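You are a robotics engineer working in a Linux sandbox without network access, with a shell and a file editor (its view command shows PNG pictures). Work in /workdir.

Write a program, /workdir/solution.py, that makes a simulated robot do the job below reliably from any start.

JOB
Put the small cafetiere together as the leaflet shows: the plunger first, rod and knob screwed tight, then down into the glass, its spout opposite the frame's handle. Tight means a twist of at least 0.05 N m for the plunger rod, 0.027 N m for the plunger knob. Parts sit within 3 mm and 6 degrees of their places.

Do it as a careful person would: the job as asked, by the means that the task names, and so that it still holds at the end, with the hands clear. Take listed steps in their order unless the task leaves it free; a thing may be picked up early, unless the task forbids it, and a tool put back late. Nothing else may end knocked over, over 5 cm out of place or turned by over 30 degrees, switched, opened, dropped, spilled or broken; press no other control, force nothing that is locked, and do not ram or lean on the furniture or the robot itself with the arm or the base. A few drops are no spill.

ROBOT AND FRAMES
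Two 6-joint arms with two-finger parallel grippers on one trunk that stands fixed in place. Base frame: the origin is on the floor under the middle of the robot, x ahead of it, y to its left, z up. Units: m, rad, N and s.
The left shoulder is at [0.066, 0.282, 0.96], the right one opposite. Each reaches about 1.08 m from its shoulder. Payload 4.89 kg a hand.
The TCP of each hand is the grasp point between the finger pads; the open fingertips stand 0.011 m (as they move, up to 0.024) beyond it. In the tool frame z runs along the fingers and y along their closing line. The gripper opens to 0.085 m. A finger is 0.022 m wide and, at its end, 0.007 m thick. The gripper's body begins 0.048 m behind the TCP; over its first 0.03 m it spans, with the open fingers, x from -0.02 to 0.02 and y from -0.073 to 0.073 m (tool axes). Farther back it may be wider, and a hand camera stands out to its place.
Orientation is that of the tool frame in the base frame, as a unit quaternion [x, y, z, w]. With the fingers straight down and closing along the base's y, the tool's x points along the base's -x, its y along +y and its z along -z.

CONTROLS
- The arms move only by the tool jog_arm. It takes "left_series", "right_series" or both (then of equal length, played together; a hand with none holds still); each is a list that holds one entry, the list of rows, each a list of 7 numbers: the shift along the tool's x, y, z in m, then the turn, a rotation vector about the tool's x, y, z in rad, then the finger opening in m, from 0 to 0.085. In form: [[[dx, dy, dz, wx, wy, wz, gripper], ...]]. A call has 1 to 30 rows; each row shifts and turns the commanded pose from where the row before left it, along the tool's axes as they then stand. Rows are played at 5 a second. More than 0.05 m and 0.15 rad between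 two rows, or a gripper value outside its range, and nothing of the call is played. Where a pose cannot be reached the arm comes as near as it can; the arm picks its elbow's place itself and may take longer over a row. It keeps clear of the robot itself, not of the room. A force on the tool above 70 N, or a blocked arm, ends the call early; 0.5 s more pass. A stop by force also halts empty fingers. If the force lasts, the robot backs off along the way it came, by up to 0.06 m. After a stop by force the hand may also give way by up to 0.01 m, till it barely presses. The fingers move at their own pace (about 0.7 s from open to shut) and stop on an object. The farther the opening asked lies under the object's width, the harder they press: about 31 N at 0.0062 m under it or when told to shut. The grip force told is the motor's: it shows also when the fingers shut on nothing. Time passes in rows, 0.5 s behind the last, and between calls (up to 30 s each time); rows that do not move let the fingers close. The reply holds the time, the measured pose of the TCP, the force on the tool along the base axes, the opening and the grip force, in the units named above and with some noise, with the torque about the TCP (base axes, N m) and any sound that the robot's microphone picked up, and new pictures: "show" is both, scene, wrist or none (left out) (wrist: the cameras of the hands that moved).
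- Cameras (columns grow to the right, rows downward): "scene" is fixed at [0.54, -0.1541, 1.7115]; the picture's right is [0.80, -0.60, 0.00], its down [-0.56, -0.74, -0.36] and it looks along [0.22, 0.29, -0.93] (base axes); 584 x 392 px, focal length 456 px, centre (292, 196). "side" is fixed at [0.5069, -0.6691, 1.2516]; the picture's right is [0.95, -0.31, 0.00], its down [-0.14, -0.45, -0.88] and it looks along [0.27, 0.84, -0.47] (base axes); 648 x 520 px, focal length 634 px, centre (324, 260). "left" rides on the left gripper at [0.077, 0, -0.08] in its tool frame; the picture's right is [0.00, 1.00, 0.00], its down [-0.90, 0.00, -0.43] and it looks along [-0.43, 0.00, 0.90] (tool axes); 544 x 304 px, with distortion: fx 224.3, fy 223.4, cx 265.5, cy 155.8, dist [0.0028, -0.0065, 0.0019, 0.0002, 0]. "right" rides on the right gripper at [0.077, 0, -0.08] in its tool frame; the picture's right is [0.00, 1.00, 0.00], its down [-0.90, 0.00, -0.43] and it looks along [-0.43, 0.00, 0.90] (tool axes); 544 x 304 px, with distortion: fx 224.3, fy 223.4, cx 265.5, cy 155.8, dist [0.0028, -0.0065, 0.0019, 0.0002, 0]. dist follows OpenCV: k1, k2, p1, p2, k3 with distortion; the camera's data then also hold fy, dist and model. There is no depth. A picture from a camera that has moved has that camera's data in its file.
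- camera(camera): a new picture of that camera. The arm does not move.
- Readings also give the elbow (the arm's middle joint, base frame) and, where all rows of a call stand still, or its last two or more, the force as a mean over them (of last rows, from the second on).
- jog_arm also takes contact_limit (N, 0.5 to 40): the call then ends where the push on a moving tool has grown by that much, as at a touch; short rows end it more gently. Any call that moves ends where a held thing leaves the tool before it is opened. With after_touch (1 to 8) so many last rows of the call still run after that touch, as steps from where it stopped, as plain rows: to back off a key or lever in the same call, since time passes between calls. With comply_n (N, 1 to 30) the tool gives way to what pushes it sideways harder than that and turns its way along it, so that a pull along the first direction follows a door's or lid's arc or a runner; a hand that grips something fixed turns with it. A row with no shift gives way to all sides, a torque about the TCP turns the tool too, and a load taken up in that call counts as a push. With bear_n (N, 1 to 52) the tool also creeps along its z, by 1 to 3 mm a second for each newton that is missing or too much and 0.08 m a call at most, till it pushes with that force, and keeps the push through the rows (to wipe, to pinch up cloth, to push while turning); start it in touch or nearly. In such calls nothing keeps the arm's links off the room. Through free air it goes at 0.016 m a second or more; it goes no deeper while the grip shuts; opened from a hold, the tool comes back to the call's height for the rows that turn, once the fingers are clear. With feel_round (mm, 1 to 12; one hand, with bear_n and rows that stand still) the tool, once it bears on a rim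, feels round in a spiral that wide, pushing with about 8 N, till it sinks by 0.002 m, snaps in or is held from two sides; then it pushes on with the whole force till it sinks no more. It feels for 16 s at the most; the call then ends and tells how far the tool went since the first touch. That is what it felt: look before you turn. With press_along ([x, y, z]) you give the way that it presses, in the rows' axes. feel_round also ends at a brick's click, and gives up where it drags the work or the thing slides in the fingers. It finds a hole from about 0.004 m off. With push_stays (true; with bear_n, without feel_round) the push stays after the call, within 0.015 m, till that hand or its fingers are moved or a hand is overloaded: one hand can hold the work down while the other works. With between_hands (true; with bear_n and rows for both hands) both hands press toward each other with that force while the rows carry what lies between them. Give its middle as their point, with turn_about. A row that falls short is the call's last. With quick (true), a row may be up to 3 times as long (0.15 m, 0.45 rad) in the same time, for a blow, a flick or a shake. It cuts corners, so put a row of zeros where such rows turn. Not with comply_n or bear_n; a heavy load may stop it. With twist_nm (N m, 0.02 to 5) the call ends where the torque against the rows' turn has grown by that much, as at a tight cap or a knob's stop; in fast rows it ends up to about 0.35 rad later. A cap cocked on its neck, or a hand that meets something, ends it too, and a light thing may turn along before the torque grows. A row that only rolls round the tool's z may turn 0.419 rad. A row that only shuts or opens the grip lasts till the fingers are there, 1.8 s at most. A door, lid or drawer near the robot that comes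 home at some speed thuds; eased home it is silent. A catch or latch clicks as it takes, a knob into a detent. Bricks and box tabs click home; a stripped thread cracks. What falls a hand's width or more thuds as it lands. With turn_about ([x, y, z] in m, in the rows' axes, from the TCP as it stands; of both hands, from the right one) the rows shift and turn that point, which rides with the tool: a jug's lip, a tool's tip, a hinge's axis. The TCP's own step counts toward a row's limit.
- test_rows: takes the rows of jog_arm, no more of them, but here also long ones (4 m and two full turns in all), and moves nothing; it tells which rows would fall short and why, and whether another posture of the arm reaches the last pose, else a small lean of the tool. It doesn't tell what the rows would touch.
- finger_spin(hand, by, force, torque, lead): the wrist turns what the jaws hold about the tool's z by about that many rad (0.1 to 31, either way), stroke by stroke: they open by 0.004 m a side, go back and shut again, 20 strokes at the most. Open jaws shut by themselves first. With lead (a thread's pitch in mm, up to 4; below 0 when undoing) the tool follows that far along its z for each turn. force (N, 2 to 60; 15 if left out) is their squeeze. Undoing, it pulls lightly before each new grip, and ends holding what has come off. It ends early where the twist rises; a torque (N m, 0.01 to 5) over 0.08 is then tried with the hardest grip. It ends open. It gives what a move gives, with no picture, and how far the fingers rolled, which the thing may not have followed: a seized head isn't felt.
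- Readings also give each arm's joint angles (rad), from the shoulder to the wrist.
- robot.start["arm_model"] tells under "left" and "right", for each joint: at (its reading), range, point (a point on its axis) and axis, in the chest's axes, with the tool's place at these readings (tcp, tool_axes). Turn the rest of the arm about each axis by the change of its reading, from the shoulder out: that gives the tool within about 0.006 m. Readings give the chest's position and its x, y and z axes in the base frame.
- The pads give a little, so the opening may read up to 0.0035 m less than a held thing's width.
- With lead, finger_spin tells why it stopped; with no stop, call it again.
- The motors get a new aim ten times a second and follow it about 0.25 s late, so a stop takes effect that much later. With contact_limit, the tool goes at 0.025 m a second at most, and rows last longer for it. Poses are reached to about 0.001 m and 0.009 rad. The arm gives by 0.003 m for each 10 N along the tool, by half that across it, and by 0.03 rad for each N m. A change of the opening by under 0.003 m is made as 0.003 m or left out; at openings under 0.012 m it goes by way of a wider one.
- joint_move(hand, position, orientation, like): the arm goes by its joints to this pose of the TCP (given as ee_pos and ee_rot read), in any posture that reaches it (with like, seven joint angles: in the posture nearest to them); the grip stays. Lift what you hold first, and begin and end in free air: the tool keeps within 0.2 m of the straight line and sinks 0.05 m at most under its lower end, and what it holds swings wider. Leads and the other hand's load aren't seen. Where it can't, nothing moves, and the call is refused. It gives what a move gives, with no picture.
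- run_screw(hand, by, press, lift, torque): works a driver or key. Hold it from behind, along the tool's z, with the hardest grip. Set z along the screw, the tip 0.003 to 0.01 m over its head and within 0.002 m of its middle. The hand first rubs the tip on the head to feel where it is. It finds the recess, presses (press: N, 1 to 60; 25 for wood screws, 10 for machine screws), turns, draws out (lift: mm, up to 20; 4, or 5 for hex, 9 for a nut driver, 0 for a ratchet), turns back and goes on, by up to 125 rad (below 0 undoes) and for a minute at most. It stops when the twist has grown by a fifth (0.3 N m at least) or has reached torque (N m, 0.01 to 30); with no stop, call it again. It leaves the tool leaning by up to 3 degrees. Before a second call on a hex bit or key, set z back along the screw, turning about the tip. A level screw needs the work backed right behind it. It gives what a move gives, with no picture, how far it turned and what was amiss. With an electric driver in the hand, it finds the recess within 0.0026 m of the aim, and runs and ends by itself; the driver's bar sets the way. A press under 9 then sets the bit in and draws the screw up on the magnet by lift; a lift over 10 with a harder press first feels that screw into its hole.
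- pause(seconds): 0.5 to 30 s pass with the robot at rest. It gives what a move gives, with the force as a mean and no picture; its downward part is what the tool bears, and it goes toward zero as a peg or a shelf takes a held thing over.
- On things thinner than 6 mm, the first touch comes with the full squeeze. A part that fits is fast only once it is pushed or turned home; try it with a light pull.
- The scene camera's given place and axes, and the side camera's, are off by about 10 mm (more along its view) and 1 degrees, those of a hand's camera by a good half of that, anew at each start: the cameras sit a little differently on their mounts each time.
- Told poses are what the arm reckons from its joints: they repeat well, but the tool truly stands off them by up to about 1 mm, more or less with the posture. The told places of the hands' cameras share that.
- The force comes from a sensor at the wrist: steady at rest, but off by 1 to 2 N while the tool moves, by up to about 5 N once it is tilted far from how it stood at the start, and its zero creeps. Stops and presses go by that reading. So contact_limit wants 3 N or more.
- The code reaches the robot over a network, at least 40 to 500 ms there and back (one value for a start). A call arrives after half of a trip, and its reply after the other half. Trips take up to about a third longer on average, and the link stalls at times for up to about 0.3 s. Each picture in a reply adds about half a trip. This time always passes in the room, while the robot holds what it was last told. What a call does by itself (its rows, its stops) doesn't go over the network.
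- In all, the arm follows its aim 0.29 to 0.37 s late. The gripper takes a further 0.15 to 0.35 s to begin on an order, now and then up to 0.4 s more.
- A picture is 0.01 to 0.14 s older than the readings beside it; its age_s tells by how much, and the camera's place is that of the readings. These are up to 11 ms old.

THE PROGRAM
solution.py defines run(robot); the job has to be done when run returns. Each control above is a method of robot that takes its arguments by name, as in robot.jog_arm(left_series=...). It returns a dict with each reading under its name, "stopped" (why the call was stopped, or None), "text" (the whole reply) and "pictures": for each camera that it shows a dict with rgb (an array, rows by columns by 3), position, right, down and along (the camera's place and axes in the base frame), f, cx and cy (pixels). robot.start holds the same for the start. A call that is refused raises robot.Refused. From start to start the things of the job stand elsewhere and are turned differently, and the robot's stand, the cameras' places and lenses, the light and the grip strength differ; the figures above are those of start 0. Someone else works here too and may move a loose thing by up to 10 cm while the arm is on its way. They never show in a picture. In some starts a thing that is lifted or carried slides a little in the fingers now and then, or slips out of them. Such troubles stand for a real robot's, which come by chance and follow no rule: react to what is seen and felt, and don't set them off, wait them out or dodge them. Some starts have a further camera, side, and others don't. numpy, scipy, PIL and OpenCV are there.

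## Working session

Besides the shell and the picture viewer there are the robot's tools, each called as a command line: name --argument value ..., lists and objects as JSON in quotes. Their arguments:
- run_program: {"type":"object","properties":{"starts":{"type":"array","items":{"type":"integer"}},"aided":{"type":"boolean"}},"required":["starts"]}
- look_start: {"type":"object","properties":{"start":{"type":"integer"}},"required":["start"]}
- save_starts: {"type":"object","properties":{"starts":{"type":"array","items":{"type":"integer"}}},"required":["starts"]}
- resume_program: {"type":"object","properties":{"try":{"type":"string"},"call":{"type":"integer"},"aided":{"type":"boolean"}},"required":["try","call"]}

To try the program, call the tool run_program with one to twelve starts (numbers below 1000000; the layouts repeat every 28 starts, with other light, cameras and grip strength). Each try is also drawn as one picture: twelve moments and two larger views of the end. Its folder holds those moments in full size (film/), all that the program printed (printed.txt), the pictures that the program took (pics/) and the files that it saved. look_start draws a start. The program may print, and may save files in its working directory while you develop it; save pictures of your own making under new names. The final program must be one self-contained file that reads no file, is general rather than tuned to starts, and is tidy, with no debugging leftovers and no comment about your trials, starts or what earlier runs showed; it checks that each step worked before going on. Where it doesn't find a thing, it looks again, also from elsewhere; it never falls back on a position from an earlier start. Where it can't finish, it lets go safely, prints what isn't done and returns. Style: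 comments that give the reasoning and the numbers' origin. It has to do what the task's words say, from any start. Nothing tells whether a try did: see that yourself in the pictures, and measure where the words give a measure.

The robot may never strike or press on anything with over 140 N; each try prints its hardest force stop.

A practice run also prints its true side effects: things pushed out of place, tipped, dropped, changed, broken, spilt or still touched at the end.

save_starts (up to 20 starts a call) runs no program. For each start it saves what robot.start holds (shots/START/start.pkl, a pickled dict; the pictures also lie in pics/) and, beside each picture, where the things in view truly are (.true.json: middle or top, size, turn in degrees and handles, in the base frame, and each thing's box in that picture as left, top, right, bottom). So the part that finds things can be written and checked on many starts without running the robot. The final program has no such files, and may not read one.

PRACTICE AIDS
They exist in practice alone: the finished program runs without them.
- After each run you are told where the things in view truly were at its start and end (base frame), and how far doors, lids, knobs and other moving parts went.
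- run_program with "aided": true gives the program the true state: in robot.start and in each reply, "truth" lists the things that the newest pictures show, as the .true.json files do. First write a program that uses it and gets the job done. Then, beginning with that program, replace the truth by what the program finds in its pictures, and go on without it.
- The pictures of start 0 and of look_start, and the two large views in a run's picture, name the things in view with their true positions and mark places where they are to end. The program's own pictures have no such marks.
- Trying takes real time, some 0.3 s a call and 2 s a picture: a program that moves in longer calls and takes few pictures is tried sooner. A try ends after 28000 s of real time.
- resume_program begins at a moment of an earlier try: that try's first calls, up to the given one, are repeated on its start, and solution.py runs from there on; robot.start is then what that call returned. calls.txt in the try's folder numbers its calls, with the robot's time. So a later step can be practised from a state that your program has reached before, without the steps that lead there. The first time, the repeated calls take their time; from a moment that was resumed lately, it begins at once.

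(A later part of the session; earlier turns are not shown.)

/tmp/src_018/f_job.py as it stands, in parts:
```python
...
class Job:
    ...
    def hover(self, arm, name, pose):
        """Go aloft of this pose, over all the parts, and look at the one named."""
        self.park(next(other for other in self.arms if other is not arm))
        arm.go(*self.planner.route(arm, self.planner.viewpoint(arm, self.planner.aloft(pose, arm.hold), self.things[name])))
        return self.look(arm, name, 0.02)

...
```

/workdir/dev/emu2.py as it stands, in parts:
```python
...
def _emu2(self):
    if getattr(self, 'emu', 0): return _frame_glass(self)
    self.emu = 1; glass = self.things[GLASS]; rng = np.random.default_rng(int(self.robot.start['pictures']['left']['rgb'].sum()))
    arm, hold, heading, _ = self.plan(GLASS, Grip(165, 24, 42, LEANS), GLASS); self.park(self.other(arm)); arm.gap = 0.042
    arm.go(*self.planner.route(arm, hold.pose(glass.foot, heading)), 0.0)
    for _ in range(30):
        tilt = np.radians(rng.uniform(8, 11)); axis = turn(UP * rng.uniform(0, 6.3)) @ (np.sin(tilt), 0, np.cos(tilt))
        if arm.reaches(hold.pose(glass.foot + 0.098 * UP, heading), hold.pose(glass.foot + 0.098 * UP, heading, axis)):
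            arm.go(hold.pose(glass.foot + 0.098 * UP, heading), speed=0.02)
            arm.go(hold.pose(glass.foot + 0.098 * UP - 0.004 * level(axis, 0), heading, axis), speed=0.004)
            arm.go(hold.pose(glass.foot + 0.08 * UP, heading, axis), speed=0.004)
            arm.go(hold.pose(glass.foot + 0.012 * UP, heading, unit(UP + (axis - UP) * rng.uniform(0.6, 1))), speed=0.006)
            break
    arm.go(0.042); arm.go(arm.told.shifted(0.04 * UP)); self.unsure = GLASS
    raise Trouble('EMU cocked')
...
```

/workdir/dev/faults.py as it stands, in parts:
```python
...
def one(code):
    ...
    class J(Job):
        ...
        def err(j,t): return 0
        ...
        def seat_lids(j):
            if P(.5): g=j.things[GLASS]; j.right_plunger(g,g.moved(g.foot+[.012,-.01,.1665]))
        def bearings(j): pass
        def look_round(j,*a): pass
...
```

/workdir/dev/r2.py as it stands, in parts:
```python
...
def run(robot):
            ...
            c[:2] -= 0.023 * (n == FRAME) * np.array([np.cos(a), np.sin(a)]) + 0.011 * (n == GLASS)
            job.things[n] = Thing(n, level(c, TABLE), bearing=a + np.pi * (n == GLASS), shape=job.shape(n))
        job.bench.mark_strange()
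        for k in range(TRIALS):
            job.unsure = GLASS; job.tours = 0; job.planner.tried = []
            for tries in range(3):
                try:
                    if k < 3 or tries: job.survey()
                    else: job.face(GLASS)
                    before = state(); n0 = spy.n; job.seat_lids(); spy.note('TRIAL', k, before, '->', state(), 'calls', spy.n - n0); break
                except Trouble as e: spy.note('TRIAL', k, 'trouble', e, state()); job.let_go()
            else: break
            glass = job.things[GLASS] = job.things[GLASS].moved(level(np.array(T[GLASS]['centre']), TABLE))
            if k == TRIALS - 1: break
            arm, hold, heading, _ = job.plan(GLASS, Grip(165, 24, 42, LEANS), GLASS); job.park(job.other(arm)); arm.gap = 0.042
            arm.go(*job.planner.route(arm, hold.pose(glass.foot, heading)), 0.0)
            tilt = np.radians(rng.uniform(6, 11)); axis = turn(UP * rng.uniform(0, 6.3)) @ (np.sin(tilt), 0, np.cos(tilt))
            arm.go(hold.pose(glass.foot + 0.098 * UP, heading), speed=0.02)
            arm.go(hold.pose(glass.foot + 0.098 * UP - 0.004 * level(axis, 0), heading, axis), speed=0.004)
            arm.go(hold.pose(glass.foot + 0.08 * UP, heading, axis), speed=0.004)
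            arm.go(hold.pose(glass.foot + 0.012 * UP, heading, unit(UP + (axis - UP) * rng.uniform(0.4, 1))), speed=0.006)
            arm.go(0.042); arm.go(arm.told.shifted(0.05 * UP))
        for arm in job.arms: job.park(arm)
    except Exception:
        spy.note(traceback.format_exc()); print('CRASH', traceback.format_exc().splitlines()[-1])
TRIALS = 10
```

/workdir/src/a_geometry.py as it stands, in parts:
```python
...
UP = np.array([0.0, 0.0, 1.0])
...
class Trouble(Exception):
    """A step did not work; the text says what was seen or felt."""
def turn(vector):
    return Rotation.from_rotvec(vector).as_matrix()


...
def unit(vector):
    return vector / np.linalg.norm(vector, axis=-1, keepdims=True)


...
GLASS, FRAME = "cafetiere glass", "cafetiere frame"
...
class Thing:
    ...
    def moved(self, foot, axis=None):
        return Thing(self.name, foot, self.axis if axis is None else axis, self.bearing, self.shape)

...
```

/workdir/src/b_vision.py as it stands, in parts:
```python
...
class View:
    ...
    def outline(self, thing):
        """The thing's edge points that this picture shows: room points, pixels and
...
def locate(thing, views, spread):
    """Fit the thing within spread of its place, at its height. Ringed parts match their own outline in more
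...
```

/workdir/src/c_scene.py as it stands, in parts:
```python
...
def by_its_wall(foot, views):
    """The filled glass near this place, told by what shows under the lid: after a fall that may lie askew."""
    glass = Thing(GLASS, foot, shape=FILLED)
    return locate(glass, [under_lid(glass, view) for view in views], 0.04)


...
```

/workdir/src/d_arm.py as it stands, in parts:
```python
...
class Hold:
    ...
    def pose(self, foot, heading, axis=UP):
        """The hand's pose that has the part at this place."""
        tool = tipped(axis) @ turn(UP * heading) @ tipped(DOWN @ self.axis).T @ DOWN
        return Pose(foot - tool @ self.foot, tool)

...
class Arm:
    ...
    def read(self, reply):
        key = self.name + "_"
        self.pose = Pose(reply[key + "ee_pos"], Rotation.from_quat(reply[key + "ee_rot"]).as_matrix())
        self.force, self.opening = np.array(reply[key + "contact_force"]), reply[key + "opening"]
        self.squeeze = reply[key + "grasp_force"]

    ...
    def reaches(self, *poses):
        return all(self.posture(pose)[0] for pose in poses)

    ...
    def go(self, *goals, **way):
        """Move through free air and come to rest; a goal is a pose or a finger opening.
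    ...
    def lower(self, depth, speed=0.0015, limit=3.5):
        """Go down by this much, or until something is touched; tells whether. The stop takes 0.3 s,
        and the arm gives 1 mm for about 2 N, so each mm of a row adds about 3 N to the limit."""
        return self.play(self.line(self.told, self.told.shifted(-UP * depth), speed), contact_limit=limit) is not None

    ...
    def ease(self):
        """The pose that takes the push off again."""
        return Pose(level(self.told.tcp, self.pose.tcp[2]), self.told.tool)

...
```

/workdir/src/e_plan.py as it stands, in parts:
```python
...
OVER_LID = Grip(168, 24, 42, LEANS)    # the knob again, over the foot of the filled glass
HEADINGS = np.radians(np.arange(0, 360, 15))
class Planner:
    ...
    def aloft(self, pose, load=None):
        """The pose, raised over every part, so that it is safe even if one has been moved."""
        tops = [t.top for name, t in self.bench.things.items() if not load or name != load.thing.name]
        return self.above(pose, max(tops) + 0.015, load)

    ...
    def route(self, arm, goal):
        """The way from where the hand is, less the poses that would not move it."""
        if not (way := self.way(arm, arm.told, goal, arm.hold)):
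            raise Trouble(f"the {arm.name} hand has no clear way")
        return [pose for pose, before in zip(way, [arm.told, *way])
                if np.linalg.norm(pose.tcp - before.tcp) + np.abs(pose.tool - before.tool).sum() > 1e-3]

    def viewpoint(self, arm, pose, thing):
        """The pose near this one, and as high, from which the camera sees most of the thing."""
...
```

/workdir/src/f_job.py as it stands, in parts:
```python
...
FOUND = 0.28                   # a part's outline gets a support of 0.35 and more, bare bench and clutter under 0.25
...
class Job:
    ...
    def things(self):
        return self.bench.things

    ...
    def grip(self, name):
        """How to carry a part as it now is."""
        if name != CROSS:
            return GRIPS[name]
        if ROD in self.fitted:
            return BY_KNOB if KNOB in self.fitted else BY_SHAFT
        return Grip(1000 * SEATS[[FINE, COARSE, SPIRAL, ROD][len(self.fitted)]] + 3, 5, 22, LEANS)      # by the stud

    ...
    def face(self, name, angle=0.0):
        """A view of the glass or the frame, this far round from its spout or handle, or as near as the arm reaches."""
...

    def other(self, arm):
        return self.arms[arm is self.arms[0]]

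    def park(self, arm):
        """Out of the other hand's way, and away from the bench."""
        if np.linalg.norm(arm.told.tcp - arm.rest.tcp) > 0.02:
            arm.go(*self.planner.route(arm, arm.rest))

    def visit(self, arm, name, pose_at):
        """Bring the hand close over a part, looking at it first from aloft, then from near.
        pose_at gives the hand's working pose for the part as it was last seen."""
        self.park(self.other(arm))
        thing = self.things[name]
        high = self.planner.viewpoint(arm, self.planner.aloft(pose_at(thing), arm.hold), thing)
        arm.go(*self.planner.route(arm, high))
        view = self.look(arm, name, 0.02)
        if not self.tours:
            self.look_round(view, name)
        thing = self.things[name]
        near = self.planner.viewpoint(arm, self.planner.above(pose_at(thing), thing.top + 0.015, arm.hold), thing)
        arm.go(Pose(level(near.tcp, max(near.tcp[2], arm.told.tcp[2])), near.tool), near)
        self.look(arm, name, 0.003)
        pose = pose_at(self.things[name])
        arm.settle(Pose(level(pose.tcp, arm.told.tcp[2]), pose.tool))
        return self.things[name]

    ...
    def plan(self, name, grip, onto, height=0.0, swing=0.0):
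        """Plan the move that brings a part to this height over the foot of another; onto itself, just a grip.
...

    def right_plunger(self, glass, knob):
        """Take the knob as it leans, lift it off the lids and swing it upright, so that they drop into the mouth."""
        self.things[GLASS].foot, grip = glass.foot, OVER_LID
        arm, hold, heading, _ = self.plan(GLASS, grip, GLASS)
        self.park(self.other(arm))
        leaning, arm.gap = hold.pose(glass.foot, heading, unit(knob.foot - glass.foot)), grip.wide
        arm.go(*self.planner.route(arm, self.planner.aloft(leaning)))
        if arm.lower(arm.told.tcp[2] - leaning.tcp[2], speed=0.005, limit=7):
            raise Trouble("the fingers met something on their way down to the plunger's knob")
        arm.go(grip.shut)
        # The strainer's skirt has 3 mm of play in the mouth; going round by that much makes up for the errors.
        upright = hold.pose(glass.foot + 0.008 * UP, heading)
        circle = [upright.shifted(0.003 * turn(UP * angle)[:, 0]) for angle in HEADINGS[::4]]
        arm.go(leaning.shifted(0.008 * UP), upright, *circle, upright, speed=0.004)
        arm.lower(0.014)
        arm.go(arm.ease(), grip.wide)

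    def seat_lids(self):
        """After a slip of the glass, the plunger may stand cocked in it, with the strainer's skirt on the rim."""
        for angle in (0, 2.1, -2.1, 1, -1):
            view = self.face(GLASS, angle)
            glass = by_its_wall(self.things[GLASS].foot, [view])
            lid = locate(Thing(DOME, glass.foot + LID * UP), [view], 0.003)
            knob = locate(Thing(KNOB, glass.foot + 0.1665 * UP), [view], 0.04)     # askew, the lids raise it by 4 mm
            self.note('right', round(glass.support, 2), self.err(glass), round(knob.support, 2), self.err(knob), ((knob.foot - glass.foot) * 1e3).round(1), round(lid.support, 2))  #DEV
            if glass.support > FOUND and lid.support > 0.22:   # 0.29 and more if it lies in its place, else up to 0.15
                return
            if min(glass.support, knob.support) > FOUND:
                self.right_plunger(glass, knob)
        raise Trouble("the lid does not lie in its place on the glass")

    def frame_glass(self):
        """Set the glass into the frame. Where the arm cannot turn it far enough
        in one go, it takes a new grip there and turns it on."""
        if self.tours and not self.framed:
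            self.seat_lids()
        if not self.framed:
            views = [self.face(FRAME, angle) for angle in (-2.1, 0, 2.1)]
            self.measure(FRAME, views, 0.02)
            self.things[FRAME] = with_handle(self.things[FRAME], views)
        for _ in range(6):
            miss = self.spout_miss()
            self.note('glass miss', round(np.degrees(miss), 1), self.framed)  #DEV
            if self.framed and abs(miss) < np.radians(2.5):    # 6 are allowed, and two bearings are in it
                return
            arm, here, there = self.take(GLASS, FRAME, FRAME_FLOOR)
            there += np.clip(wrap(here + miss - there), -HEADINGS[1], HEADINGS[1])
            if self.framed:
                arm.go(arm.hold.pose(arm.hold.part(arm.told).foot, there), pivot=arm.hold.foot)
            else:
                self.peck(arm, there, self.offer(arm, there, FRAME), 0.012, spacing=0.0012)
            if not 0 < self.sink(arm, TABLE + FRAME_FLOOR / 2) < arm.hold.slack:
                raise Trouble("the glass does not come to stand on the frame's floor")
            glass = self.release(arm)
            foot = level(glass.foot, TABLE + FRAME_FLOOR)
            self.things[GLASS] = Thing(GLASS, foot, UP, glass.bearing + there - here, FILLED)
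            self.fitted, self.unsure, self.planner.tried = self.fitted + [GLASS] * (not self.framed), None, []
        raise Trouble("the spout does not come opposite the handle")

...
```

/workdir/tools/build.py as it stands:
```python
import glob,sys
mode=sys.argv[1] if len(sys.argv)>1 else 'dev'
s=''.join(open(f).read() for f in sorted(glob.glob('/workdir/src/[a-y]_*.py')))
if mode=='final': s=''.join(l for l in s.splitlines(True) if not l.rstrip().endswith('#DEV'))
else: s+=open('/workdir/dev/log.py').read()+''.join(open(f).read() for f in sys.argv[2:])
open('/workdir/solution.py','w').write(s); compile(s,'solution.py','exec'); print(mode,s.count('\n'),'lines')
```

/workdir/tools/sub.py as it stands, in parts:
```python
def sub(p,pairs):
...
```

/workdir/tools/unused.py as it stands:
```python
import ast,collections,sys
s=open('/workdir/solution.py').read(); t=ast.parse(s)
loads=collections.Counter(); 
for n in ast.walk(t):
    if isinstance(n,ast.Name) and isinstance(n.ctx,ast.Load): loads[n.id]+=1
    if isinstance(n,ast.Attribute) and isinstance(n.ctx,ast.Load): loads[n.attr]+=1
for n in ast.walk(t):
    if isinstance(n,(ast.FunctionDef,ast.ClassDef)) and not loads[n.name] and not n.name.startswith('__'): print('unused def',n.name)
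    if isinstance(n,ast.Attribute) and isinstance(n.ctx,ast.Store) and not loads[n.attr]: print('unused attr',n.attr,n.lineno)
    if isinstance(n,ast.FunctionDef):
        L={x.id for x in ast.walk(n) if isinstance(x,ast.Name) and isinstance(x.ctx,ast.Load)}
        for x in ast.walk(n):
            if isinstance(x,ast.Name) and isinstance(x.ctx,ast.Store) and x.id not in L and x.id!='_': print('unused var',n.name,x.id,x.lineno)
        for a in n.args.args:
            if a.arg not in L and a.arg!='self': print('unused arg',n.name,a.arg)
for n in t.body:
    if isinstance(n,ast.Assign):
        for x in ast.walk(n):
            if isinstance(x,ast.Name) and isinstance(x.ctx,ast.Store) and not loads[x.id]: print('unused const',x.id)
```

```bash
cd /workdir && python - <<'E'
exec(open('tools/sub.py').read())
sub('src/f_job.py',[(("    def right_plunger(self","        # The strainer's skirt has 3 mm"),'''    def right_plunger(self, arm, hold, heading, knob):
        """Take the knob as it leans, lift it off the lids and swing it upright, so that they drop into the mouth."""
        foot = self.things[GLASS].foot
        leaning = hold.pose(foot, heading, unit(knob.foot - foot))
        arm.go(*self.planner.route(arm, self.planner.aloft(leaning)))
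        if arm.lower(arm.told.tcp[2] - leaning.tcp[2], speed=0.005, limit=7):
            raise Trouble("the fingers met something on their way down to the plunger's knob")
        arm.go(OVER_LID.shut)
'''),
("hold.pose(glass.foot + 0.008 * UP, heading)","hold.pose(foot + 0.008 * UP, heading)"),
('''        arm.lower(0.014)
        arm.go(arm.ease(), grip.wide)''','''        arm.lower(0.014)
        arm.go(arm.ease(), OVER_LID.wide)'''),
(("        for angle in (0, 2.1, -2.1, 1, -1):","            lid = locate("),'''        for _ in range(4):
            arm, hold, heading, _ = self.plan(GLASS, OVER_LID, GLASS)
            glass, arm.gap = self.things[GLASS], OVER_LID.wide
            self.planner.tried.append((GLASS, arm, heading))
            self.hover(arm, hold.pose(glass.foot, heading), glass)
            view = arm.view()
            if (wall := by_its_wall(glass.foot, [view])).support > FOUND:      # from right above, the lid hides it
                glass.foot = wall.foot
'''),
("round(glass.support, 2), self.err(glass)","round(wall.support, 2), self.err(glass), round(view.outline(lid)[3], 2)"),
('''            if glass.support > FOUND and lid.support > 0.22:   # 0.29 and more if it lies in its place, else up to 0.15
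                return
            if min(glass.support, knob.support) > FOUND:
                self.right_plunger(glass, knob)
''','''            if lid.support > FOUND:
                return
            if knob.support > FOUND:
                self.right_plunger(arm, hold, heading, knob)
'''),
('''    def visit(self, arm, name, pose_at):''','''    def hover(self, arm, pose, thing):
        """Bring the hand aloft over this pose, or beside that where it sees more of the thing."""
        self.park(next(other for other in self.arms if other is not arm))
        high = self.planner.viewpoint(arm, self.planner.aloft(pose, arm.hold), thing)
        arm.go(*self.planner.route(arm, high))

    def visit(self, arm, name, pose_at):'''),
('''        self.park(self.other(arm))
        thing = self.things[name]
        high = self.planner.viewpoint(arm, self.planner.aloft(pose_at(thing), arm.hold), thing)
        arm.go(*self.planner.route(arm, high))
''','''        self.hover(arm, pose_at(self.things[name]), self.things[name])
'''),
('''    def other(self, arm):
        return self.arms[arm is self.arms[0]]

''','')])
for f in ('dev/r2.py','dev/emu2.py'):
    s=open(f).read().replace("job.other(arm)","job.arms[arm is job.arms[0]]").replace("self.other(arm)","self.arms[arm is self.arms[0]]"); open(f,'w').write(s)
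sub('dev/r2.py',[("                    else: job.face(GLASS)\n","                    else: job.face(GLASS); job.planner.tried = [(GLASS, a, h) for a in job.arms for h in HEADINGS if rng.random() < 0.2]\n"),("uniform(6, 11)","uniform(8, 11)"),("TRIALS = 10","TRIALS = 7"),
("            arm.go(hold.pose(glass.foot + 0.098 * UP, heading), speed=0.02)\n","""            while not arm.reaches(hold.pose(glass.foot + 0.098 * UP, heading, axis)) and rng.random() < 0.97: axis = turn(UP * 1.0) @ axis
            arm.go(hold.pose(glass.foot + 0.098 * UP, heading), speed=0.02)
""")])
sub('dev/faults.py',[("            if P(.5): g=j.things[GLASS]; j.right_plunger(g,g.moved(g.foot+[.012,-.01,.1665]))\n","            arm,hold,heading,_=j.plan(GLASS,OVER_LID,GLASS); g=j.things[GLASS]; arm.gap=.042; j.hover(arm,hold.pose(g.foot,heading),g)\n            if P(.5): j.right_plunger(arm,hold,heading,g.moved(g.foot+[.012,-.01,.1665]))\n")])
E
sed -n '/def right_plunger/,/def frame_glass/p' src/f_job.py | grep -v "#DEV"; python tools/build.py dev dev/r2.py
```

```text
    def right_plunger(self, arm, hold, heading, knob):
        """Take the knob as it leans, lift it off the lids and swing it upright, so that they drop into the mouth."""
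        foot = self.things[GLASS].foot
        leaning = hold.pose(foot, heading, unit(knob.foot - foot))
        arm.go(*self.planner.route(arm, self.planner.aloft(leaning)))
        if arm.lower(arm.told.tcp[2] - leaning.tcp[2], speed=0.005, limit=7):
            raise Trouble("the fingers met something on their way down to the plunger's knob")
        arm.go(OVER_LID.shut)
        # The strainer's skirt has 3 mm of play in the mouth; going round by that much makes up for the errors.
        upright = hold.pose(foot + 0.008 * UP, heading)
        circle = [upright.shifted(0.003 * turn(UP * angle)[:, 0]) for angle in HEADINGS[::4]]
        arm.go(leaning.shifted(0.008 * UP), upright, *circle, upright, speed=0.004)
        arm.lower(0.014)
        arm.go(arm.ease(), OVER_LID.wide)

    def seat_lids(self):
        """After a slip of the glass, the plunger may stand cocked in it, with the strainer's skirt on the rim."""
        for _ in range(4):
            arm, hold, heading, _ = self.plan(GLASS, OVER_LID, GLASS)
            glass, arm.gap = self.things[GLASS], OVER_LID.wide
            self.planner.tried.append((GLASS, arm, heading))
            self.hover(arm, hold.pose(glass.foot, heading), glass)
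            view = arm.view()
            if (wall := by_its_wall(glass.foot, [view])).support > FOUND:      # from right above, the lid hides it
                glass.foot = wall.foot
            lid = locate(Thing(DOME, glass.foot + LID * UP), [view], 0.003)
            knob = locate(Thing(KNOB, glass.foot + 0.1665 * UP), [view], 0.04)     # askew, the lids raise it by 4 mm
            if lid.support > FOUND:
                return
            if knob.support > FOUND:
                self.right_plunger(arm, hold, heading, knob)
        raise Trouble("the lid does not lie in its place on the glass")

    def frame_glass(self):
dev 2003 lines
```

resume_program --try "033_start220" --call 333 --aided true

```text
start 220: the program ran to its end; ended at 993 s after 112 calls; force stops 0; side effects: none; picture: runs/034_start220/film.png
truly, at the start (base frame, m): cafetiere frame middle [0.748, 0.007, 0.785], turned -101.0 degrees; cafetiere glass middle [0.959, -0.02, 0.805], turned -174.0 degrees; cross plate middle [0.902, 0.266, 0.753], turned -33.0 degrees; fine filter middle [0.866, -0.21, 0.769], turned 88.0 degrees; coarse filter middle [0.864, -0.292, 0.769], turned 88.0 degrees; spiral plate middle [0.869, -0.128, 0.771], turned 88.0 degrees; lid strainer middle [0.913, 0.161, 0.752], turned 47.0 degrees; domed lid middle [0.732, -0.174, 0.752], turned -112.0 degrees; plunger rod middle [0.944, -0.298, 0.818], turned 88.0 degrees; plunger knob middle [0.762, 0.231, 0.751], turned -154.0 degrees
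truly, at the end (base frame, m): cafetiere frame middle [0.748, 0.007, 0.785], turned -101.0 degrees; cafetiere glass middle [0.952, -0.026, 0.805], turned -157.0 degrees; cross plate middle [0.952, -0.025, 0.757], turned 121.0 degrees; fine filter middle [0.952, -0.025, 0.751], turned -161.0 degrees; coarse filter middle [0.952, -0.025, 0.754], turned -131.0 degrees; spiral plate middle [0.953, -0.025, 0.759], turned -122.0 degrees; lid strainer middle [0.952, -0.026, 0.87], turned -22.0 degrees; domed lid middle [0.952, -0.026, 0.884], turned 153.0 degrees; plunger rod middle [0.952, -0.025, 0.836], turned -82.0 degrees; plunger knob middle [0.952, -0.025, 0.913], turned 101.0 degrees; leaflet middle [1.193, 0.063, 0.873], turned -93.0 degrees; drying rack middle [0.904, -0.211, 0.758], turned -92.0 degrees
CRASH <run_path>.Trouble: the right hand did not get where it was sent (stopped in row 6 (right hand): the held thing left the tool; the commanded pose is now the measured one)
```

```bash
cd /workdir && grep -h "TRIAL\|\] right\|Trace\|Trouble" runs/034_start220/log.txt | sed 's/ t[0-9]* w[0-9]*//; s/ \+/ /g' | cut -c1-190
```

```text
[18] right 0.57 [1.1 1.3 0. ] 1.0 0.52 [ 2.4 1.1 -1.5] [ 3.3 -6.1 166.5] 0.13
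[27] right 0.0 [1.1 1.3 0. ] 0.98 0.45 [0.9 0.3 4.5] [-2.000e-01 1.000e-01 1.665e+02] 0.66
[27] TRIAL 0 off 6 knob z 0.92 tilt 2 dome z 0.896 glass [0.957, -0.022] t0 -> off 1 knob z 0.913 tilt 0 dome z 0.884 glass [0.957, -0.022] t0 calls 12
[42] right 0.37 [1.2 0.2 0. ] 1.0 0.53 [ 3.6 1.4 -1.5] [ -6.7 9.2 166.5] 0.11
[51] right 0.0 [-0.8 2.2 0. ] 0.98 0.37 [-0.7 1. 4.5] [ 1.000e-01 -2.000e-01 1.665e+02] 0.61
[51] TRIAL 1 off 12 knob z 0.92 tilt 4 dome z 0.897 glass [0.956, -0.02] t0 -> off 1 knob z 0.913 tilt 0 dome z 0.884 glass [0.958, -0.022] t0 calls 12
[67] right 0.51 [1.2 0.3 0. ] 1.0 0.26 [0.9 0.5 4.5] [ 0.8 0.2 166.5] 0.53
[67] TRIAL 2 off 1 knob z 0.913 tilt 0 dome z 0.884 glass [0.957, -0.022] t0 -> off 1 knob z 0.913 tilt 0 dome z 0.884 glass [0.957, -0.022] t0 calls 3
[81] right 0.0 [ 1. -1. 0.] 0.96 0.81 [ 0.5 -0.2 -1.5] [ 0.5 -16.2 166.5] 0.12
[90] right 0.56 [0.5 0.2 0. ] 1.0 0.22 [-6.9 -1.9 4.5] [ -7.4 -1. 166.5] 0.52
[90] TRIAL 3 off 17 knob z 0.921 tilt 6 dome z 0.897 glass [0.956, -0.021] t0 -> off 1 knob z 0.913 tilt 0 dome z 0.884 glass [0.954, -0.022] t0 calls 12
[102] right 0.56 [1.3 0.7 0. ] 1.0 0.44 [ 1.8 1.2 -1.5] [ -5.5 8.5 166.5] 0.13
[110] right 0.47 [-1.5 0.4 0. ] 1.0 0.26 [-4.4 -5.7 4.5] [ -3.9 -5. 166.5] 0.52
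[110] TRIAL 4 off 10 knob z 0.92 tilt 3 dome z 0.896 glass [0.952, -0.023] t0 -> off 1 knob z 0.913 tilt 0 dome z 0.884 glass [0.953, -0.025] t0 calls 11
[112] Traceback (most recent call last):
 raise Trouble(f"the {self.name} hand did not get where it was sent ({stopped})")
<run_path>.Trouble: the right hand did not get where it was sent (stopped in row 6 (right hand): the held thing left the tool; the commanded pose is now the measured one)
```

```bash
cd /workdir && python - <<'E'
exec(open('tools/sub.py').read())
sub('src/f_job.py',[('''        if self.tours and not self.framed:
            self.seat_lids()
        if not self.framed:
''','''        if not self.framed:
            if self.tours:                     # this is a retry
                self.seat_lids()
''')])
E
OMP_NUM_THREADS=1 timeout 100 python dev/mock.py 0 13 | cut -c1-100; OMP_NUM_THREADS=1 timeout 420 python dev/faults.py 0 1 | grep -v " ok " | cut -c1-300 | tail; python tools/build.py final && awk 'length>120' solution.py; python tools/unused.py; grep -n "DEV\|trial\|start [0-9]" solution.py | head; pgrep -af python | grep -v versions
```

```text
0 t653 n301 p66 cpu10 SHIFT(cross plate 0.08) cropl:l-0 finfi:r-0 coafi:r-0 spipl:l-0 pluro:r0.18 li
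13 t690 n317 p70 cpu13 SHIFT(cross plate 0.18) cropl:l-0.55 finfi:r-0 coafi:r-0 spipl:l-0 pluro:r0.3
final 1872 lines
unused def run
```

run_program --starts '[228,229,230,231,232,233,234,235,236,237,238,239]' --aided false

```text
start 228: the program ran to its end; ended at 858 s after 399 calls; force stops 0; side effects: none; picture: runs/035_start228/film.png
truly, at the start (base frame, m): cafetiere frame middle [0.824, 0.264, 0.785], turned -3.0 degrees; cafetiere glass middle [0.724, 0.102, 0.805], turned 106.0 degrees; cross plate middle [0.673, 0.298, 0.753], turned 43.0 degrees; fine filter middle [0.791, -0.139, 0.769], turned 92.0 degrees; coarse filter middle [0.794, -0.221, 0.769], turned 92.0 degrees; spiral plate middle [0.789, -0.057, 0.771], turned 92.0 degrees; lid strainer middle [0.691, -0.143, 0.752], turned -67.0 degrees; domed lid middle [0.977, -0.15, 0.752], turned 133.0 degrees; plunger rod middle [0.874, -0.222, 0.818], turned 92.0 degrees; plunger knob middle [0.927, 0.173, 0.751], turned 174.0 degrees; drying rack middle [0.829, -0.138, 0.758], turned -88.0 degrees; ring burr middle [0.77, -0.49, 0.752], turned 90.0 degrees
truly, at the end (base frame, m): cafetiere frame middle [0.823, 0.265, 0.785], turned -5.0 degrees; cafetiere glass middle [0.801, 0.267, 0.813], turned -2.0 degrees; cross plate middle [0.801, 0.267, 0.765], turned 16.0 degrees; fine filter middle [0.801, 0.267, 0.759], turned 17.0 degrees; coarse filter middle [0.801, 0.267, 0.762], turned 77.0 degrees; spiral plate middle [0.802, 0.267, 0.767], turned 13.0 degrees; lid strainer middle [0.801, 0.267, 0.878], turned 33.0 degrees; domed lid middle [0.802, 0.267, 0.892], turned -132.0 degrees; plunger rod middle [0.801, 0.267, 0.844], turned 21.0 degrees;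 plunger knob middle [0.801, 0.267, 0.921], turned -104.0 degrees
The cafetiere is together.

start 229: the program ran to its end; ended at 889 s after 383 calls; force stops 0; side effects: none; picture: runs/035_start229/film.png
truly, at the start (base frame, m): cafetiere frame middle [0.754, 0.275, 0.785], turned -166.0 degrees; cafetiere glass middle [0.893, 0.436, 0.805], turned -6.0 degrees; cross plate middle [0.911, 0.173, 0.753], turned -87.0 degrees; fine filter middle [0.74, -0.073, 0.769], turned 74.0 degrees; coarse filter middle [0.717, -0.152, 0.769], turned 74.0 degrees; spiral plate middle [0.763, 0.005, 0.771], turned 74.0 degrees; lid strainer middle [0.966, 0.014, 0.752], turned -30.0 degrees; domed lid middle [0.865, -0.171, 0.76], turned 157.0 degrees; plunger rod middle [0.792, -0.178, 0.818], turned 74.0 degrees; plunger knob middle [0.809, 0.14, 0.751], turned -154.0 degrees; drying rack middle [0.776, -0.084, 0.758], turned -106.0 degrees; ring burr middle [0.77, -0.39, 0.752], turned 90.0 degrees
truly, at the end (base frame, m): cafetiere frame middle [0.753, 0.275, 0.785], turned -166.0 degrees; cafetiere glass middle [0.776, 0.28, 0.813], turned -163.0 degrees; cross plate middle [0.776, 0.281, 0.765], turned 97.0 degrees; fine filter middle [0.777, 0.281, 0.759], turned -88.0 degrees; coarse filter middle [0.777, 0.281, 0.762], turned -59.0 degrees; spiral plate middle [0.776, 0.281, 0.767], turned -89.0 degrees; lid strainer middle [0.776, 0.281, 0.878], turned -36.0 degrees; domed lid middle [0.777, 0.281, 0.892], turned -163.0 degrees; plunger rod middle [0.776, 0.281, 0.844], turned -69.0 degrees; plunger knob middle [0.776, 0.281, 0.921], turned -179.0 degrees
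The cafetiere is together.

start 230: the program ran to its end; ended at 748 s after 339 calls; force stops 0; side effects: none; picture: runs/035_start230/film.png
truly, at the start (base frame, m): cafetiere frame middle [0.805, 0.486, 0.785], turned 92.0 degrees; cafetiere glass middle [0.676, 0.499, 0.805], turned 178.0 degrees; cross plate middle [0.672, 0.162, 0.753], turned -106.0 degrees; fine filter middle [0.742, -0.025, 0.769], turned 90.0 degrees; coarse filter middle [0.742, -0.107, 0.769], turned 90.0 degrees; spiral plate middle [0.742, 0.057, 0.771], turned 90.0 degrees; lid strainer middle [0.91, 0.146, 0.752], turned -77.0 degrees; domed lid middle [0.798, -0.203, 0.752], turned -155.0 degrees; plunger rod middle [0.822, -0.11, 0.818], turned 90.0 degrees; plunger knob middle [0.651, 0.334, 0.751], turned 161.0 degrees; drying rack middle [0.78, -0.025, 0.758], turned -90.0 degrees; ring burr middle [0.72, -0.34, 0.752], turned 90.0 degrees
truly, at the end (base frame, m): cafetiere frame middle [0.805, 0.485, 0.785], turned 92.0 degrees; cafetiere glass middle [0.806, 0.462, 0.813], turned 93.0 degrees; cross plate middle [0.805, 0.462, 0.765], turned 114.0 degrees; fine filter middle [0.805, 0.462, 0.759], turned -51.0 degrees; coarse filter middle [0.806, 0.462, 0.762], turned -42.0 degrees; spiral plate middle [0.806, 0.463, 0.767], turned -66.0 degrees; lid strainer middle [0.805, 0.462, 0.878], turned 14.0 degrees; domed lid middle [0.805, 0.462, 0.892], turned -39.0 degrees; plunger rod middle [0.805, 0.462, 0.844], turned -45.0 degrees; plunger knob middle [0.805, 0.462, 0.921], turned -7.0 degrees; crank middle [0.665, -0.578, 0.752], turned -90.0 degrees; grounds drawer middle [0.721, -0.44, 0.76], turned -90.0 degrees
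The cafetiere is together.

start 231: the program ran to its end; ended at 776 s after 344 calls; force stops 0; side effects: none; picture: runs/035_start231/film.png
truly, at the start (base frame, m): cafetiere frame middle [0.831, 0.213, 0.785], turned -69.0 degrees; cafetiere glass middle [0.785, 0.407, 0.805], turned 45.0 degrees; cross plate middle [0.686, 0.099, 0.753], turned -105.0 degrees; fine filter middle [0.793, -0.108, 0.769], turned 60.0 degrees; coarse filter middle [0.751, -0.179, 0.769], turned 60.0 degrees; spiral plate middle [0.835, -0.037, 0.771], turned 60.0 degrees; lid strainer middle [0.634, -0.014, 0.752], turned 88.0 degrees; domed lid middle [0.648, -0.186, 0.752], turned -89.0 degrees; plunger rod middle [0.819, -0.222, 0.818], turned 60.0 degrees; plunger knob middle [0.691, 0.264, 0.751], turned 63.0 degrees; ring burr middle [0.72, -0.39, 0.752], turned 90.0 degrees; crank knob middle [0.82, -0.38, 0.757], turned 90.0 degrees; grounds drawer middle [0.721, -0.49, 0.76], turned -90.0 degrees; drying rack middle [0.826, -0.127, 0.758], turned -120.0 degrees
truly, at the end (base frame, m): cafetiere frame middle [0.831, 0.213, 0.785], turned -69.0 degrees; cafetiere glass middle [0.824, 0.234, 0.813], turned -69.0 degrees; cross plate middle [0.824, 0.234, 0.765], turned -159.0 degrees; fine filter middle [0.825, 0.234, 0.759], turned 6.0 degrees; coarse filter middle [0.824, 0.235, 0.762], turned 6.0 degrees; spiral plate middle [0.824, 0.235, 0.767], turned 5.0 degrees; lid strainer middle [0.824, 0.235, 0.878], turned 167.0 degrees; domed lid middle [0.824, 0.235, 0.892], turned -10.0 degrees; plunger rod middle [0.824, 0.234, 0.844], turned -13.0 degrees; plunger knob middle [0.824, 0.234, 0.921], turned 149.0 degrees; grounds drawer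 middle [0.721, -0.49, 0.76], turned -90.0 degrees; crank middle [0.665, -0.628, 0.752], turned -90.0 degrees; ring burr middle [0.72, -0.39, 0.752], turned 90.0 degrees
The cafetiere is together.

start 232: the program ran to its end; ended at 784 s after 376 calls; force stops 0; side effects: none; picture: runs/035_start232/film.png
truly, at the start (base frame, m): cafetiere frame middle [0.78, 0.137, 0.785], turned -32.0 degrees; cafetiere glass middle [0.899, 0.319, 0.805], turned -23.0 degrees; cross plate middle [0.739, 0.359, 0.753], turned 108.0 degrees; fine filter middle [0.744, -0.125, 0.769], turned 89.0 degrees; coarse filter middle [0.743, -0.207, 0.769], turned 89.0 degrees; spiral plate middle [0.744, -0.043, 0.771], turned 89.0 degrees; lid strainer middle [0.632, 0.146, 0.752], turned 175.0 degrees; domed lid middle [0.927, 0.068, 0.752], turned -43.0 degrees; plunger rod middle [0.823, -0.211, 0.818], turned 89.0 degrees; plunger knob middle [0.66, 0.024, 0.751], turned 87.0 degrees; drying rack middle [0.782, -0.126, 0.758], turned -91.0 degrees
truly, at the end (base frame, m): cafetiere frame middle [0.781, 0.136, 0.785], turned -32.0 degrees; cafetiere glass middle [0.762, 0.148, 0.813], turned -32.0 degrees; cross plate middle [0.762, 0.148, 0.765], turned -14.0 degrees; fine filter middle [0.762, 0.147, 0.759], turned 43.0 degrees; coarse filter middle [0.762, 0.147, 0.762], turned 72.0 degrees; spiral plate middle [0.762, 0.148, 0.767], turned 42.0 degrees; lid strainer middle [0.762, 0.148, 0.878], turned -74.0 degrees; domed lid middle [0.762, 0.148, 0.892], turned 37.0 degrees; plunger rod middle [0.762, 0.148, 0.844], turned 47.0 degrees; plunger knob middle [0.762, 0.148, 0.921], turned -123.0 degrees; grounds drawer middle [0.721,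 -0.49, 0.76], turned -90.0 degrees; crank middle [0.665, -0.629, 0.752], turned -90.0 degrees; ring burr middle [0.72, -0.39, 0.752], turned 90.0 degrees
The cafetiere is together.

start 233: the program ran to its end; ended at 776 s after 349 calls; force stops 0; side effects: none; picture: runs/035_start233/film.png
truly, at the start (base frame, m): cafetiere frame middle [0.865, 0.32, 0.785], turned 81.0 degrees; cafetiere glass middle [0.751, 0.369, 0.805], turned 65.0 degrees; cross plate middle [0.773, 0.137, 0.753], turned -91.0 degrees; fine filter middle [0.788, -0.228, 0.769], turned 92.0 degrees; coarse filter middle [0.791, -0.31, 0.769], turned 92.0 degrees; spiral plate middle [0.785, -0.146, 0.771], turned 92.0 degrees; lid strainer middle [0.971, -0.175, 0.752], turned -64.0 degrees; domed lid middle [0.951, -0.364, 0.752], turned -113.0 degrees; plunger rod middle [0.871, -0.31, 0.818], turned 92.0 degrees; plunger knob middle [0.733, 0.217, 0.751], turned 127.0 degrees
truly, at the end (base frame, m): cafetiere frame middle [0.865, 0.32, 0.785], turned 81.0 degrees; cafetiere glass middle [0.862, 0.298, 0.813], turned 82.0 degrees; cross plate middle [0.862, 0.299, 0.765], turned -23.0 degrees; fine filter middle [0.862, 0.299, 0.759], turned 131.0 degrees; coarse filter middle [0.862, 0.299, 0.762], turned 174.0 degrees; spiral plate middle [0.862, 0.298, 0.767], turned 158.0 degrees; lid strainer middle [0.862, 0.299, 0.878], turned 122.0 degrees; domed lid middle [0.862, 0.299, 0.892], turned 164.0 degrees; plunger rod middle [0.862, 0.299, 0.844], turned -178.0 degrees; plunger knob middle [0.862, 0.299, 0.921], turned -43.0 degrees
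The cafetiere is together.

start 234: the program ran to its end; ended at 1009 s after 374 calls; force stops 0; side effects: none; picture: runs/035_start234/film.png
truly, at the start (base frame, m): cafetiere frame middle [0.718, 0.184, 0.785], turned 84.0 degrees; cafetiere glass middle [0.851, 0.491, 0.805], turned -19.0 degrees; cross plate middle [0.909, 0.226, 0.753], turned 87.0 degrees; fine filter middle [0.76, -0.115, 0.769], turned 84.0 degrees; coarse filter middle [0.751, -0.197, 0.769], turned 84.0 degrees; spiral plate middle [0.769, -0.034, 0.771], turned 84.0 degrees; lid strainer middle [0.977, 0.11, 0.752], turned -43.0 degrees; domed lid middle [0.798, -0.306, 0.752], turned 165.0 degrees; plunger rod middle [0.83, -0.208, 0.818], turned 84.0 degrees; plunger knob middle [0.903, 0.334, 0.751], turned -78.0 degrees; ring burr middle [0.77, -0.44, 0.752], turned 90.0 degrees; drying rack middle [0.798, -0.119, 0.758], turned -96.0 degrees; crank knob middle [0.87, -0.43, 0.757], turned 90.0 degrees; grounds drawer middle [0.771, -0.54, 0.76], turned -90.0 degrees
truly, at the end (base frame, m): cafetiere frame middle [0.718, 0.185, 0.785], turned 83.0 degrees; cafetiere glass middle [0.715, 0.162, 0.813], turned 85.0 degrees; cross plate middle [0.714, 0.161, 0.765], turned -101.0 degrees; fine filter middle [0.715, 0.162, 0.759], turned -103.0 degrees; coarse filter middle [0.715, 0.161, 0.762], turned -46.0 degrees; spiral plate middle [0.715, 0.162, 0.767], turned -109.0 degrees; lid strainer middle [0.715, 0.161, 0.878], turned -35.0 degrees; domed lid middle [0.715, 0.161, 0.892], turned 91.0 degrees; plunger rod middle [0.714, 0.161, 0.844], turned -95.0 degrees; plunger knob middle [0.714, 0.161, 0.921], turned -175.0 degrees
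Could not yet put the lid strainer on: the left hand did not get where it was sent (stopped in row 4 (left hand): the held thing left the tool; the commanded pose is now the measured one).
The cafetiere is together.

start 235: the program ran to its end; ended at 884 s after 374 calls; force stops 0; side effects: none; picture: runs/035_start235/film.png
truly, at the start (base frame, m): cafetiere frame middle [0.819, 0.257, 0.785], turned -176.0 degrees; cafetiere glass middle [0.751, 0.078, 0.805], turned -149.0 degrees; cross plate middle [0.933, -0.023, 0.753], turned -170.0 degrees; fine filter middle [0.751, -0.142, 0.769], turned 90.0 degrees; coarse filter middle [0.752, -0.224, 0.769], turned 90.0 degrees; spiral plate middle [0.751, -0.06, 0.771], turned 90.0 degrees; lid strainer middle [0.921, 0.098, 0.752], turned 79.0 degrees; domed lid middle [0.657, -0.028, 0.752], turned 104.0 degrees; plunger rod middle [0.832, -0.226, 0.818], turned 90.0 degrees; plunger knob middle [0.619, 0.216, 0.751], turned 42.0 degrees; drying rack middle [0.789, -0.142, 0.758], turned -90.0 degrees
truly, at the end (base frame, m): cafetiere frame middle [0.818, 0.257, 0.785], turned -176.0 degrees; cafetiere glass middle [0.842, 0.258, 0.813], turned -177.0 degrees; cross plate middle [0.841, 0.258, 0.765], turned -63.0 degrees; fine filter middle [0.842, 0.258, 0.759], turned -162.0 degrees; coarse filter middle [0.842, 0.258, 0.762], turned -132.0 degrees; spiral plate middle [0.841, 0.259, 0.767], turned -163.0 degrees; lid strainer middle [0.841, 0.258, 0.878], turned -33.0 degrees; domed lid middle [0.841, 0.258, 0.892], turned -86.0 degrees; plunger rod middle [0.841, 0.258, 0.844], turned -141.0 degrees; plunger knob middle [0.841, 0.258, 0.921], turned -148.0 degrees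; ring burr middle [0.72, -0.44, 0.752], turned 90.0 degrees; grounds drawer middle [0.721, -0.54, 0.76], turned -90.0 degrees
Could not yet put the spiral plate on: the cafetiere glass is not where it was.
The cafetiere is together.

start 236: the program ran to its end; ended at 820 s after 356 calls; force stops 0; side effects: none; picture: runs/035_start236/film.png
truly, at the start (base frame, m): cafetiere frame middle [0.913, 0.142, 0.785], turned -5.0 degrees; cafetiere glass middle [0.736, 0.314, 0.805], turned 70.0 degrees; cross plate middle [0.745, 0.184, 0.753], turned -118.0 degrees; fine filter middle [0.874, -0.207, 0.769], turned 89.0 degrees; coarse filter middle [0.874, -0.289, 0.769], turned 89.0 degrees; spiral plate middle [0.875, -0.125, 0.771], turned 89.0 degrees; lid strainer middle [0.68, -0.147, 0.752], turned -167.0 degrees; domed lid middle [0.966, -0.023, 0.752], turned 148.0 degrees; plunger rod middle [0.954, -0.293, 0.818], turned 89.0 degrees; plunger knob middle [0.728, -0.01, 0.751], turned -35.0 degrees; ring burr middle [0.77, -0.49, 0.752], turned 90.0 degrees; crank knob middle [0.87, -0.48, 0.757], turned 90.0 degrees; grounds drawer middle [0.771, -0.59, 0.76], turned -90.0 degrees; drying rack middle [0.912, -0.208, 0.758], turned -91.0 degrees
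truly, at the end (base frame, m): cafetiere frame middle [0.912, 0.142, 0.785], turned -6.0 degrees; cafetiere glass middle [0.89, 0.145, 0.813], turned -4.0 degrees; cross plate middle [0.89, 0.145, 0.765], turned -73.0 degrees; fine filter middle [0.89, 0.145, 0.759], turned 104.0 degrees; coarse filter middle [0.891, 0.145, 0.762], turned 149.0 degrees; spiral plate middle [0.89, 0.145, 0.767], turned 119.0 degrees; lid strainer middle [0.89, 0.145, 0.878], turned -56.0 degrees; domed lid middle [0.889, 0.146, 0.892], turned -122.0 degrees; plunger rod middle [0.89, 0.145, 0.844], turned 154.0 degrees; plunger knob middle [0.89, 0.145, 0.921], turned 55.0 degrees
The cafetiere is together.

start 237: the program ran to its end; ended at 913 s after 393 calls; force stops 0; side effects: none; picture: runs/035_start237/film.png
truly, at the start (base frame, m): cafetiere frame middle [0.937, 0.489, 0.785], turned -153.0 degrees; cafetiere glass middle [0.8, 0.175, 0.805], turned -7.0 degrees; cross plate middle [0.893, 0.177, 0.753], turned 6.0 degrees; fine filter middle [0.847, -0.02, 0.769], turned 85.0 degrees; coarse filter middle [0.84, -0.101, 0.769], turned 85.0 degrees; spiral plate middle [0.854, 0.062, 0.771], turned 85.0 degrees; lid strainer middle [0.919, 0.279, 0.752], turned 53.0 degrees; domed lid middle [1.009, 0.085, 0.752], turned -36.0 degrees; plunger rod middle [0.92, -0.111, 0.818], turned 85.0 degrees; plunger knob middle [0.773, 0.441, 0.751], turned -135.0 degrees
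truly, at the end (base frame, m): cafetiere frame middle [0.939, 0.488, 0.785], turned -155.0 degrees; cafetiere glass middle [0.959, 0.497, 0.813], turned -155.0 degrees; cross plate middle [0.959, 0.498, 0.765], turned 65.0 degrees; fine filter middle [0.96, 0.498, 0.759], turned 54.0 degrees; coarse filter middle [0.959, 0.498, 0.762], turned -45.0 degrees; spiral plate middle [0.959, 0.498, 0.767], turned -94.0 degrees; lid strainer middle [0.96, 0.498, 0.878], turned 45.0 degrees; domed lid middle [0.959, 0.498, 0.892], turned -10.0 degrees; plunger rod middle [0.959, 0.498, 0.844], turned -44.0 degrees; plunger knob middle [0.959, 0.498, 0.921], turned -129.0 degrees
Could not yet put the lid strainer on: the fingers shut to 0.0000 m at the lid strainer, which is 0.0187 m wide.
The cafetiere is together.

start 238: the program ran to its end; ended at 833 s after 354 calls; force stops 0; side effects: none; picture: runs/035_start238/film.png
truly, at the start (base frame, m): cafetiere frame middle [0.872, 0.28, 0.785], turned 139.0 degrees; cafetiere glass middle [0.739, 0.413, 0.805], turned 11.0 degrees; cross plate middle [0.843, 0.437, 0.753], turned -179.0 degrees; fine filter middle [0.836, 0.058, 0.769], turned 83.0 degrees; coarse filter middle [0.826, -0.023, 0.769], turned 83.0 degrees; spiral plate middle [0.847, 0.139, 0.771], turned 83.0 degrees; lid strainer middle [0.738, -0.187, 0.752], turned 4.0 degrees; domed lid middle [0.694, 0.16, 0.752], turned -2.0 degrees; plunger rod middle [0.905, -0.037, 0.818], turned 83.0 degrees; plunger knob middle [0.671, 0.338, 0.751], turned 175.0 degrees
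truly, at the end (base frame, m): cafetiere frame middle [0.872, 0.28, 0.785], turned 139.0 degrees; cafetiere glass middle [0.889, 0.265, 0.813], turned 138.0 degrees; cross plate middle [0.889, 0.265, 0.765], turned 61.0 degrees; fine filter middle [0.889, 0.265, 0.759], turned -6.0 degrees; coarse filter middle [0.889, 0.265, 0.762], turned -30.0 degrees; spiral plate middle [0.889, 0.265, 0.767], turned -10.0 degrees; lid strainer middle [0.889, 0.265, 0.878], turned -47.0 degrees; domed lid middle [0.889, 0.264, 0.892], turned -50.0 degrees; plunger rod middle [0.889, 0.265, 0.844], turned -47.0 degrees; plunger knob middle [0.889, 0.265, 0.921], turned 104.0 degrees; crank middle [0.665, -0.578, 0.752], turned -90.0 degrees; grounds drawer middle [0.721, -0.44, 0.76], turned -90.0 degrees
The cafetiere is together.

start 239: the program ran to its end; ended at 1111 s after 492 calls; force stops 0; side effects: none; picture: runs/035_start239/film.png
truly, at the start (base frame, m): cafetiere frame middle [0.936, 0.189, 0.785], turned -26.0 degrees; cafetiere glass middle [0.678, 0.326, 0.805], turned 28.0 degrees; cross plate middle [0.774, 0.126, 0.753], turned -151.0 degrees; fine filter middle [0.792, -0.125, 0.769], turned 90.0 degrees; coarse filter middle [0.792, -0.207, 0.769], turned 90.0 degrees; spiral plate middle [0.792, -0.043, 0.771], turned 90.0 degrees; lid strainer middle [0.973, 0.001, 0.752], turned -131.0 degrees; domed lid middle [0.695, -0.063, 0.752], turned 120.0 degrees; plunger rod middle [0.872, -0.21, 0.818], turned 90.0 degrees; plunger knob middle [0.799, 0.277, 0.751], turned -156.0 degrees; drying rack middle [0.83, -0.125, 0.758], turned -90.0 degrees
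truly, at the end (base frame, m): cafetiere frame middle [0.935, 0.19, 0.785], turned -28.0 degrees; cafetiere glass middle [0.915, 0.201, 0.813], turned -27.0 degrees; cross plate middle [0.916, 0.201, 0.765], turned -146.0 degrees; fine filter middle [0.916, 0.2, 0.759], turned 64.0 degrees; coarse filter middle [0.915, 0.201, 0.762], turned 93.0 degrees; spiral plate middle [0.916, 0.201, 0.767], turned 78.0 degrees; lid strainer middle [0.915, 0.201, 0.878], turned 7.0 degrees; domed lid middle [0.915, 0.201, 0.892], turned -101.0 degrees; plunger rod middle [0.916, 0.201, 0.844], turned 98.0 degrees; plunger knob middle [0.916, 0.201, 0.921], turned -14.0 degrees
Could not yet lower the plunger into the glass: the cross plate does not go on.
The cafetiere is together.
```

```bash
cd /workdir && cp solution.py keep/final_035.py && cp -r src keep/src_035 && cat runs/035_start239/printed.txt; ls runs/035_start239 runs/035_start239/film; ls runs/035_start239/pics | awk -F_ '{printf "%s%s ", $1, substr($2,1,1)}' | fold -w 200
```

```text
Could not yet lower the plunger into the glass: the cross plate does not go on.
The cafetiere is together.
runs/035_start239:
calls.txt
film
film.png
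pics
printed.txt
solution.py

runs/035_start239/film:
00_0s.png
01_65s.png
02_106s.png
03_133s.png
04_190s.png
05_263s.png
06_376s.png
07_522s.png
08_718s.png
09_839s.png
10_982s.png
11_1111s.png
000l 000l 000r 000r 000s 000s 000s 000s 001l 001l 001r 001r 002l 002l 002r 002r 004l 004l 004r 004r 005l 005l 005r 005r 010l 010l 013l 013l 027l 027l 031r 031r 034r 034r 044r 044r 046r 046r 058r 058r 
061r 061r 063r 063r 073r 073r 075r 075r 086r 086r 088r 088r 091r 091r 100r 100r 103r 103r 117r 117r 119r 119r 121r 121r 131r 131r 133r 133r 149r 149r 153l 153l 155l 155l 183l 183l 186l 186l 188l 188l 
210l 210l 213r 213r 215r 215r 224r 224r 226r 226r 241r 241r 243r 243r 245r 245r 254r 254r 256r 256r 270r 270r 273l 273l 275l 275l 284l 284l 286l 286l 299l 299l 301l 301l 303l 303l 337l 337l 339l 339l 
341l 341l 349l 349l 351l 351l 433l 433l 433r 433r 434l 434l 434r 434r 435l 435l 435r 435r 436l 436l 436r 436r 439l 439l 442l 442l 450l 450l 452l 452l 483l 483l 485l 485l 487l 487l 490l 490l 493l 493l 
496r 496r 498r 498r 508r 508r 510r 510r 523l 523l 525l 525l 528l 528l 530l 530l 543l 543l 545l 545l 
```

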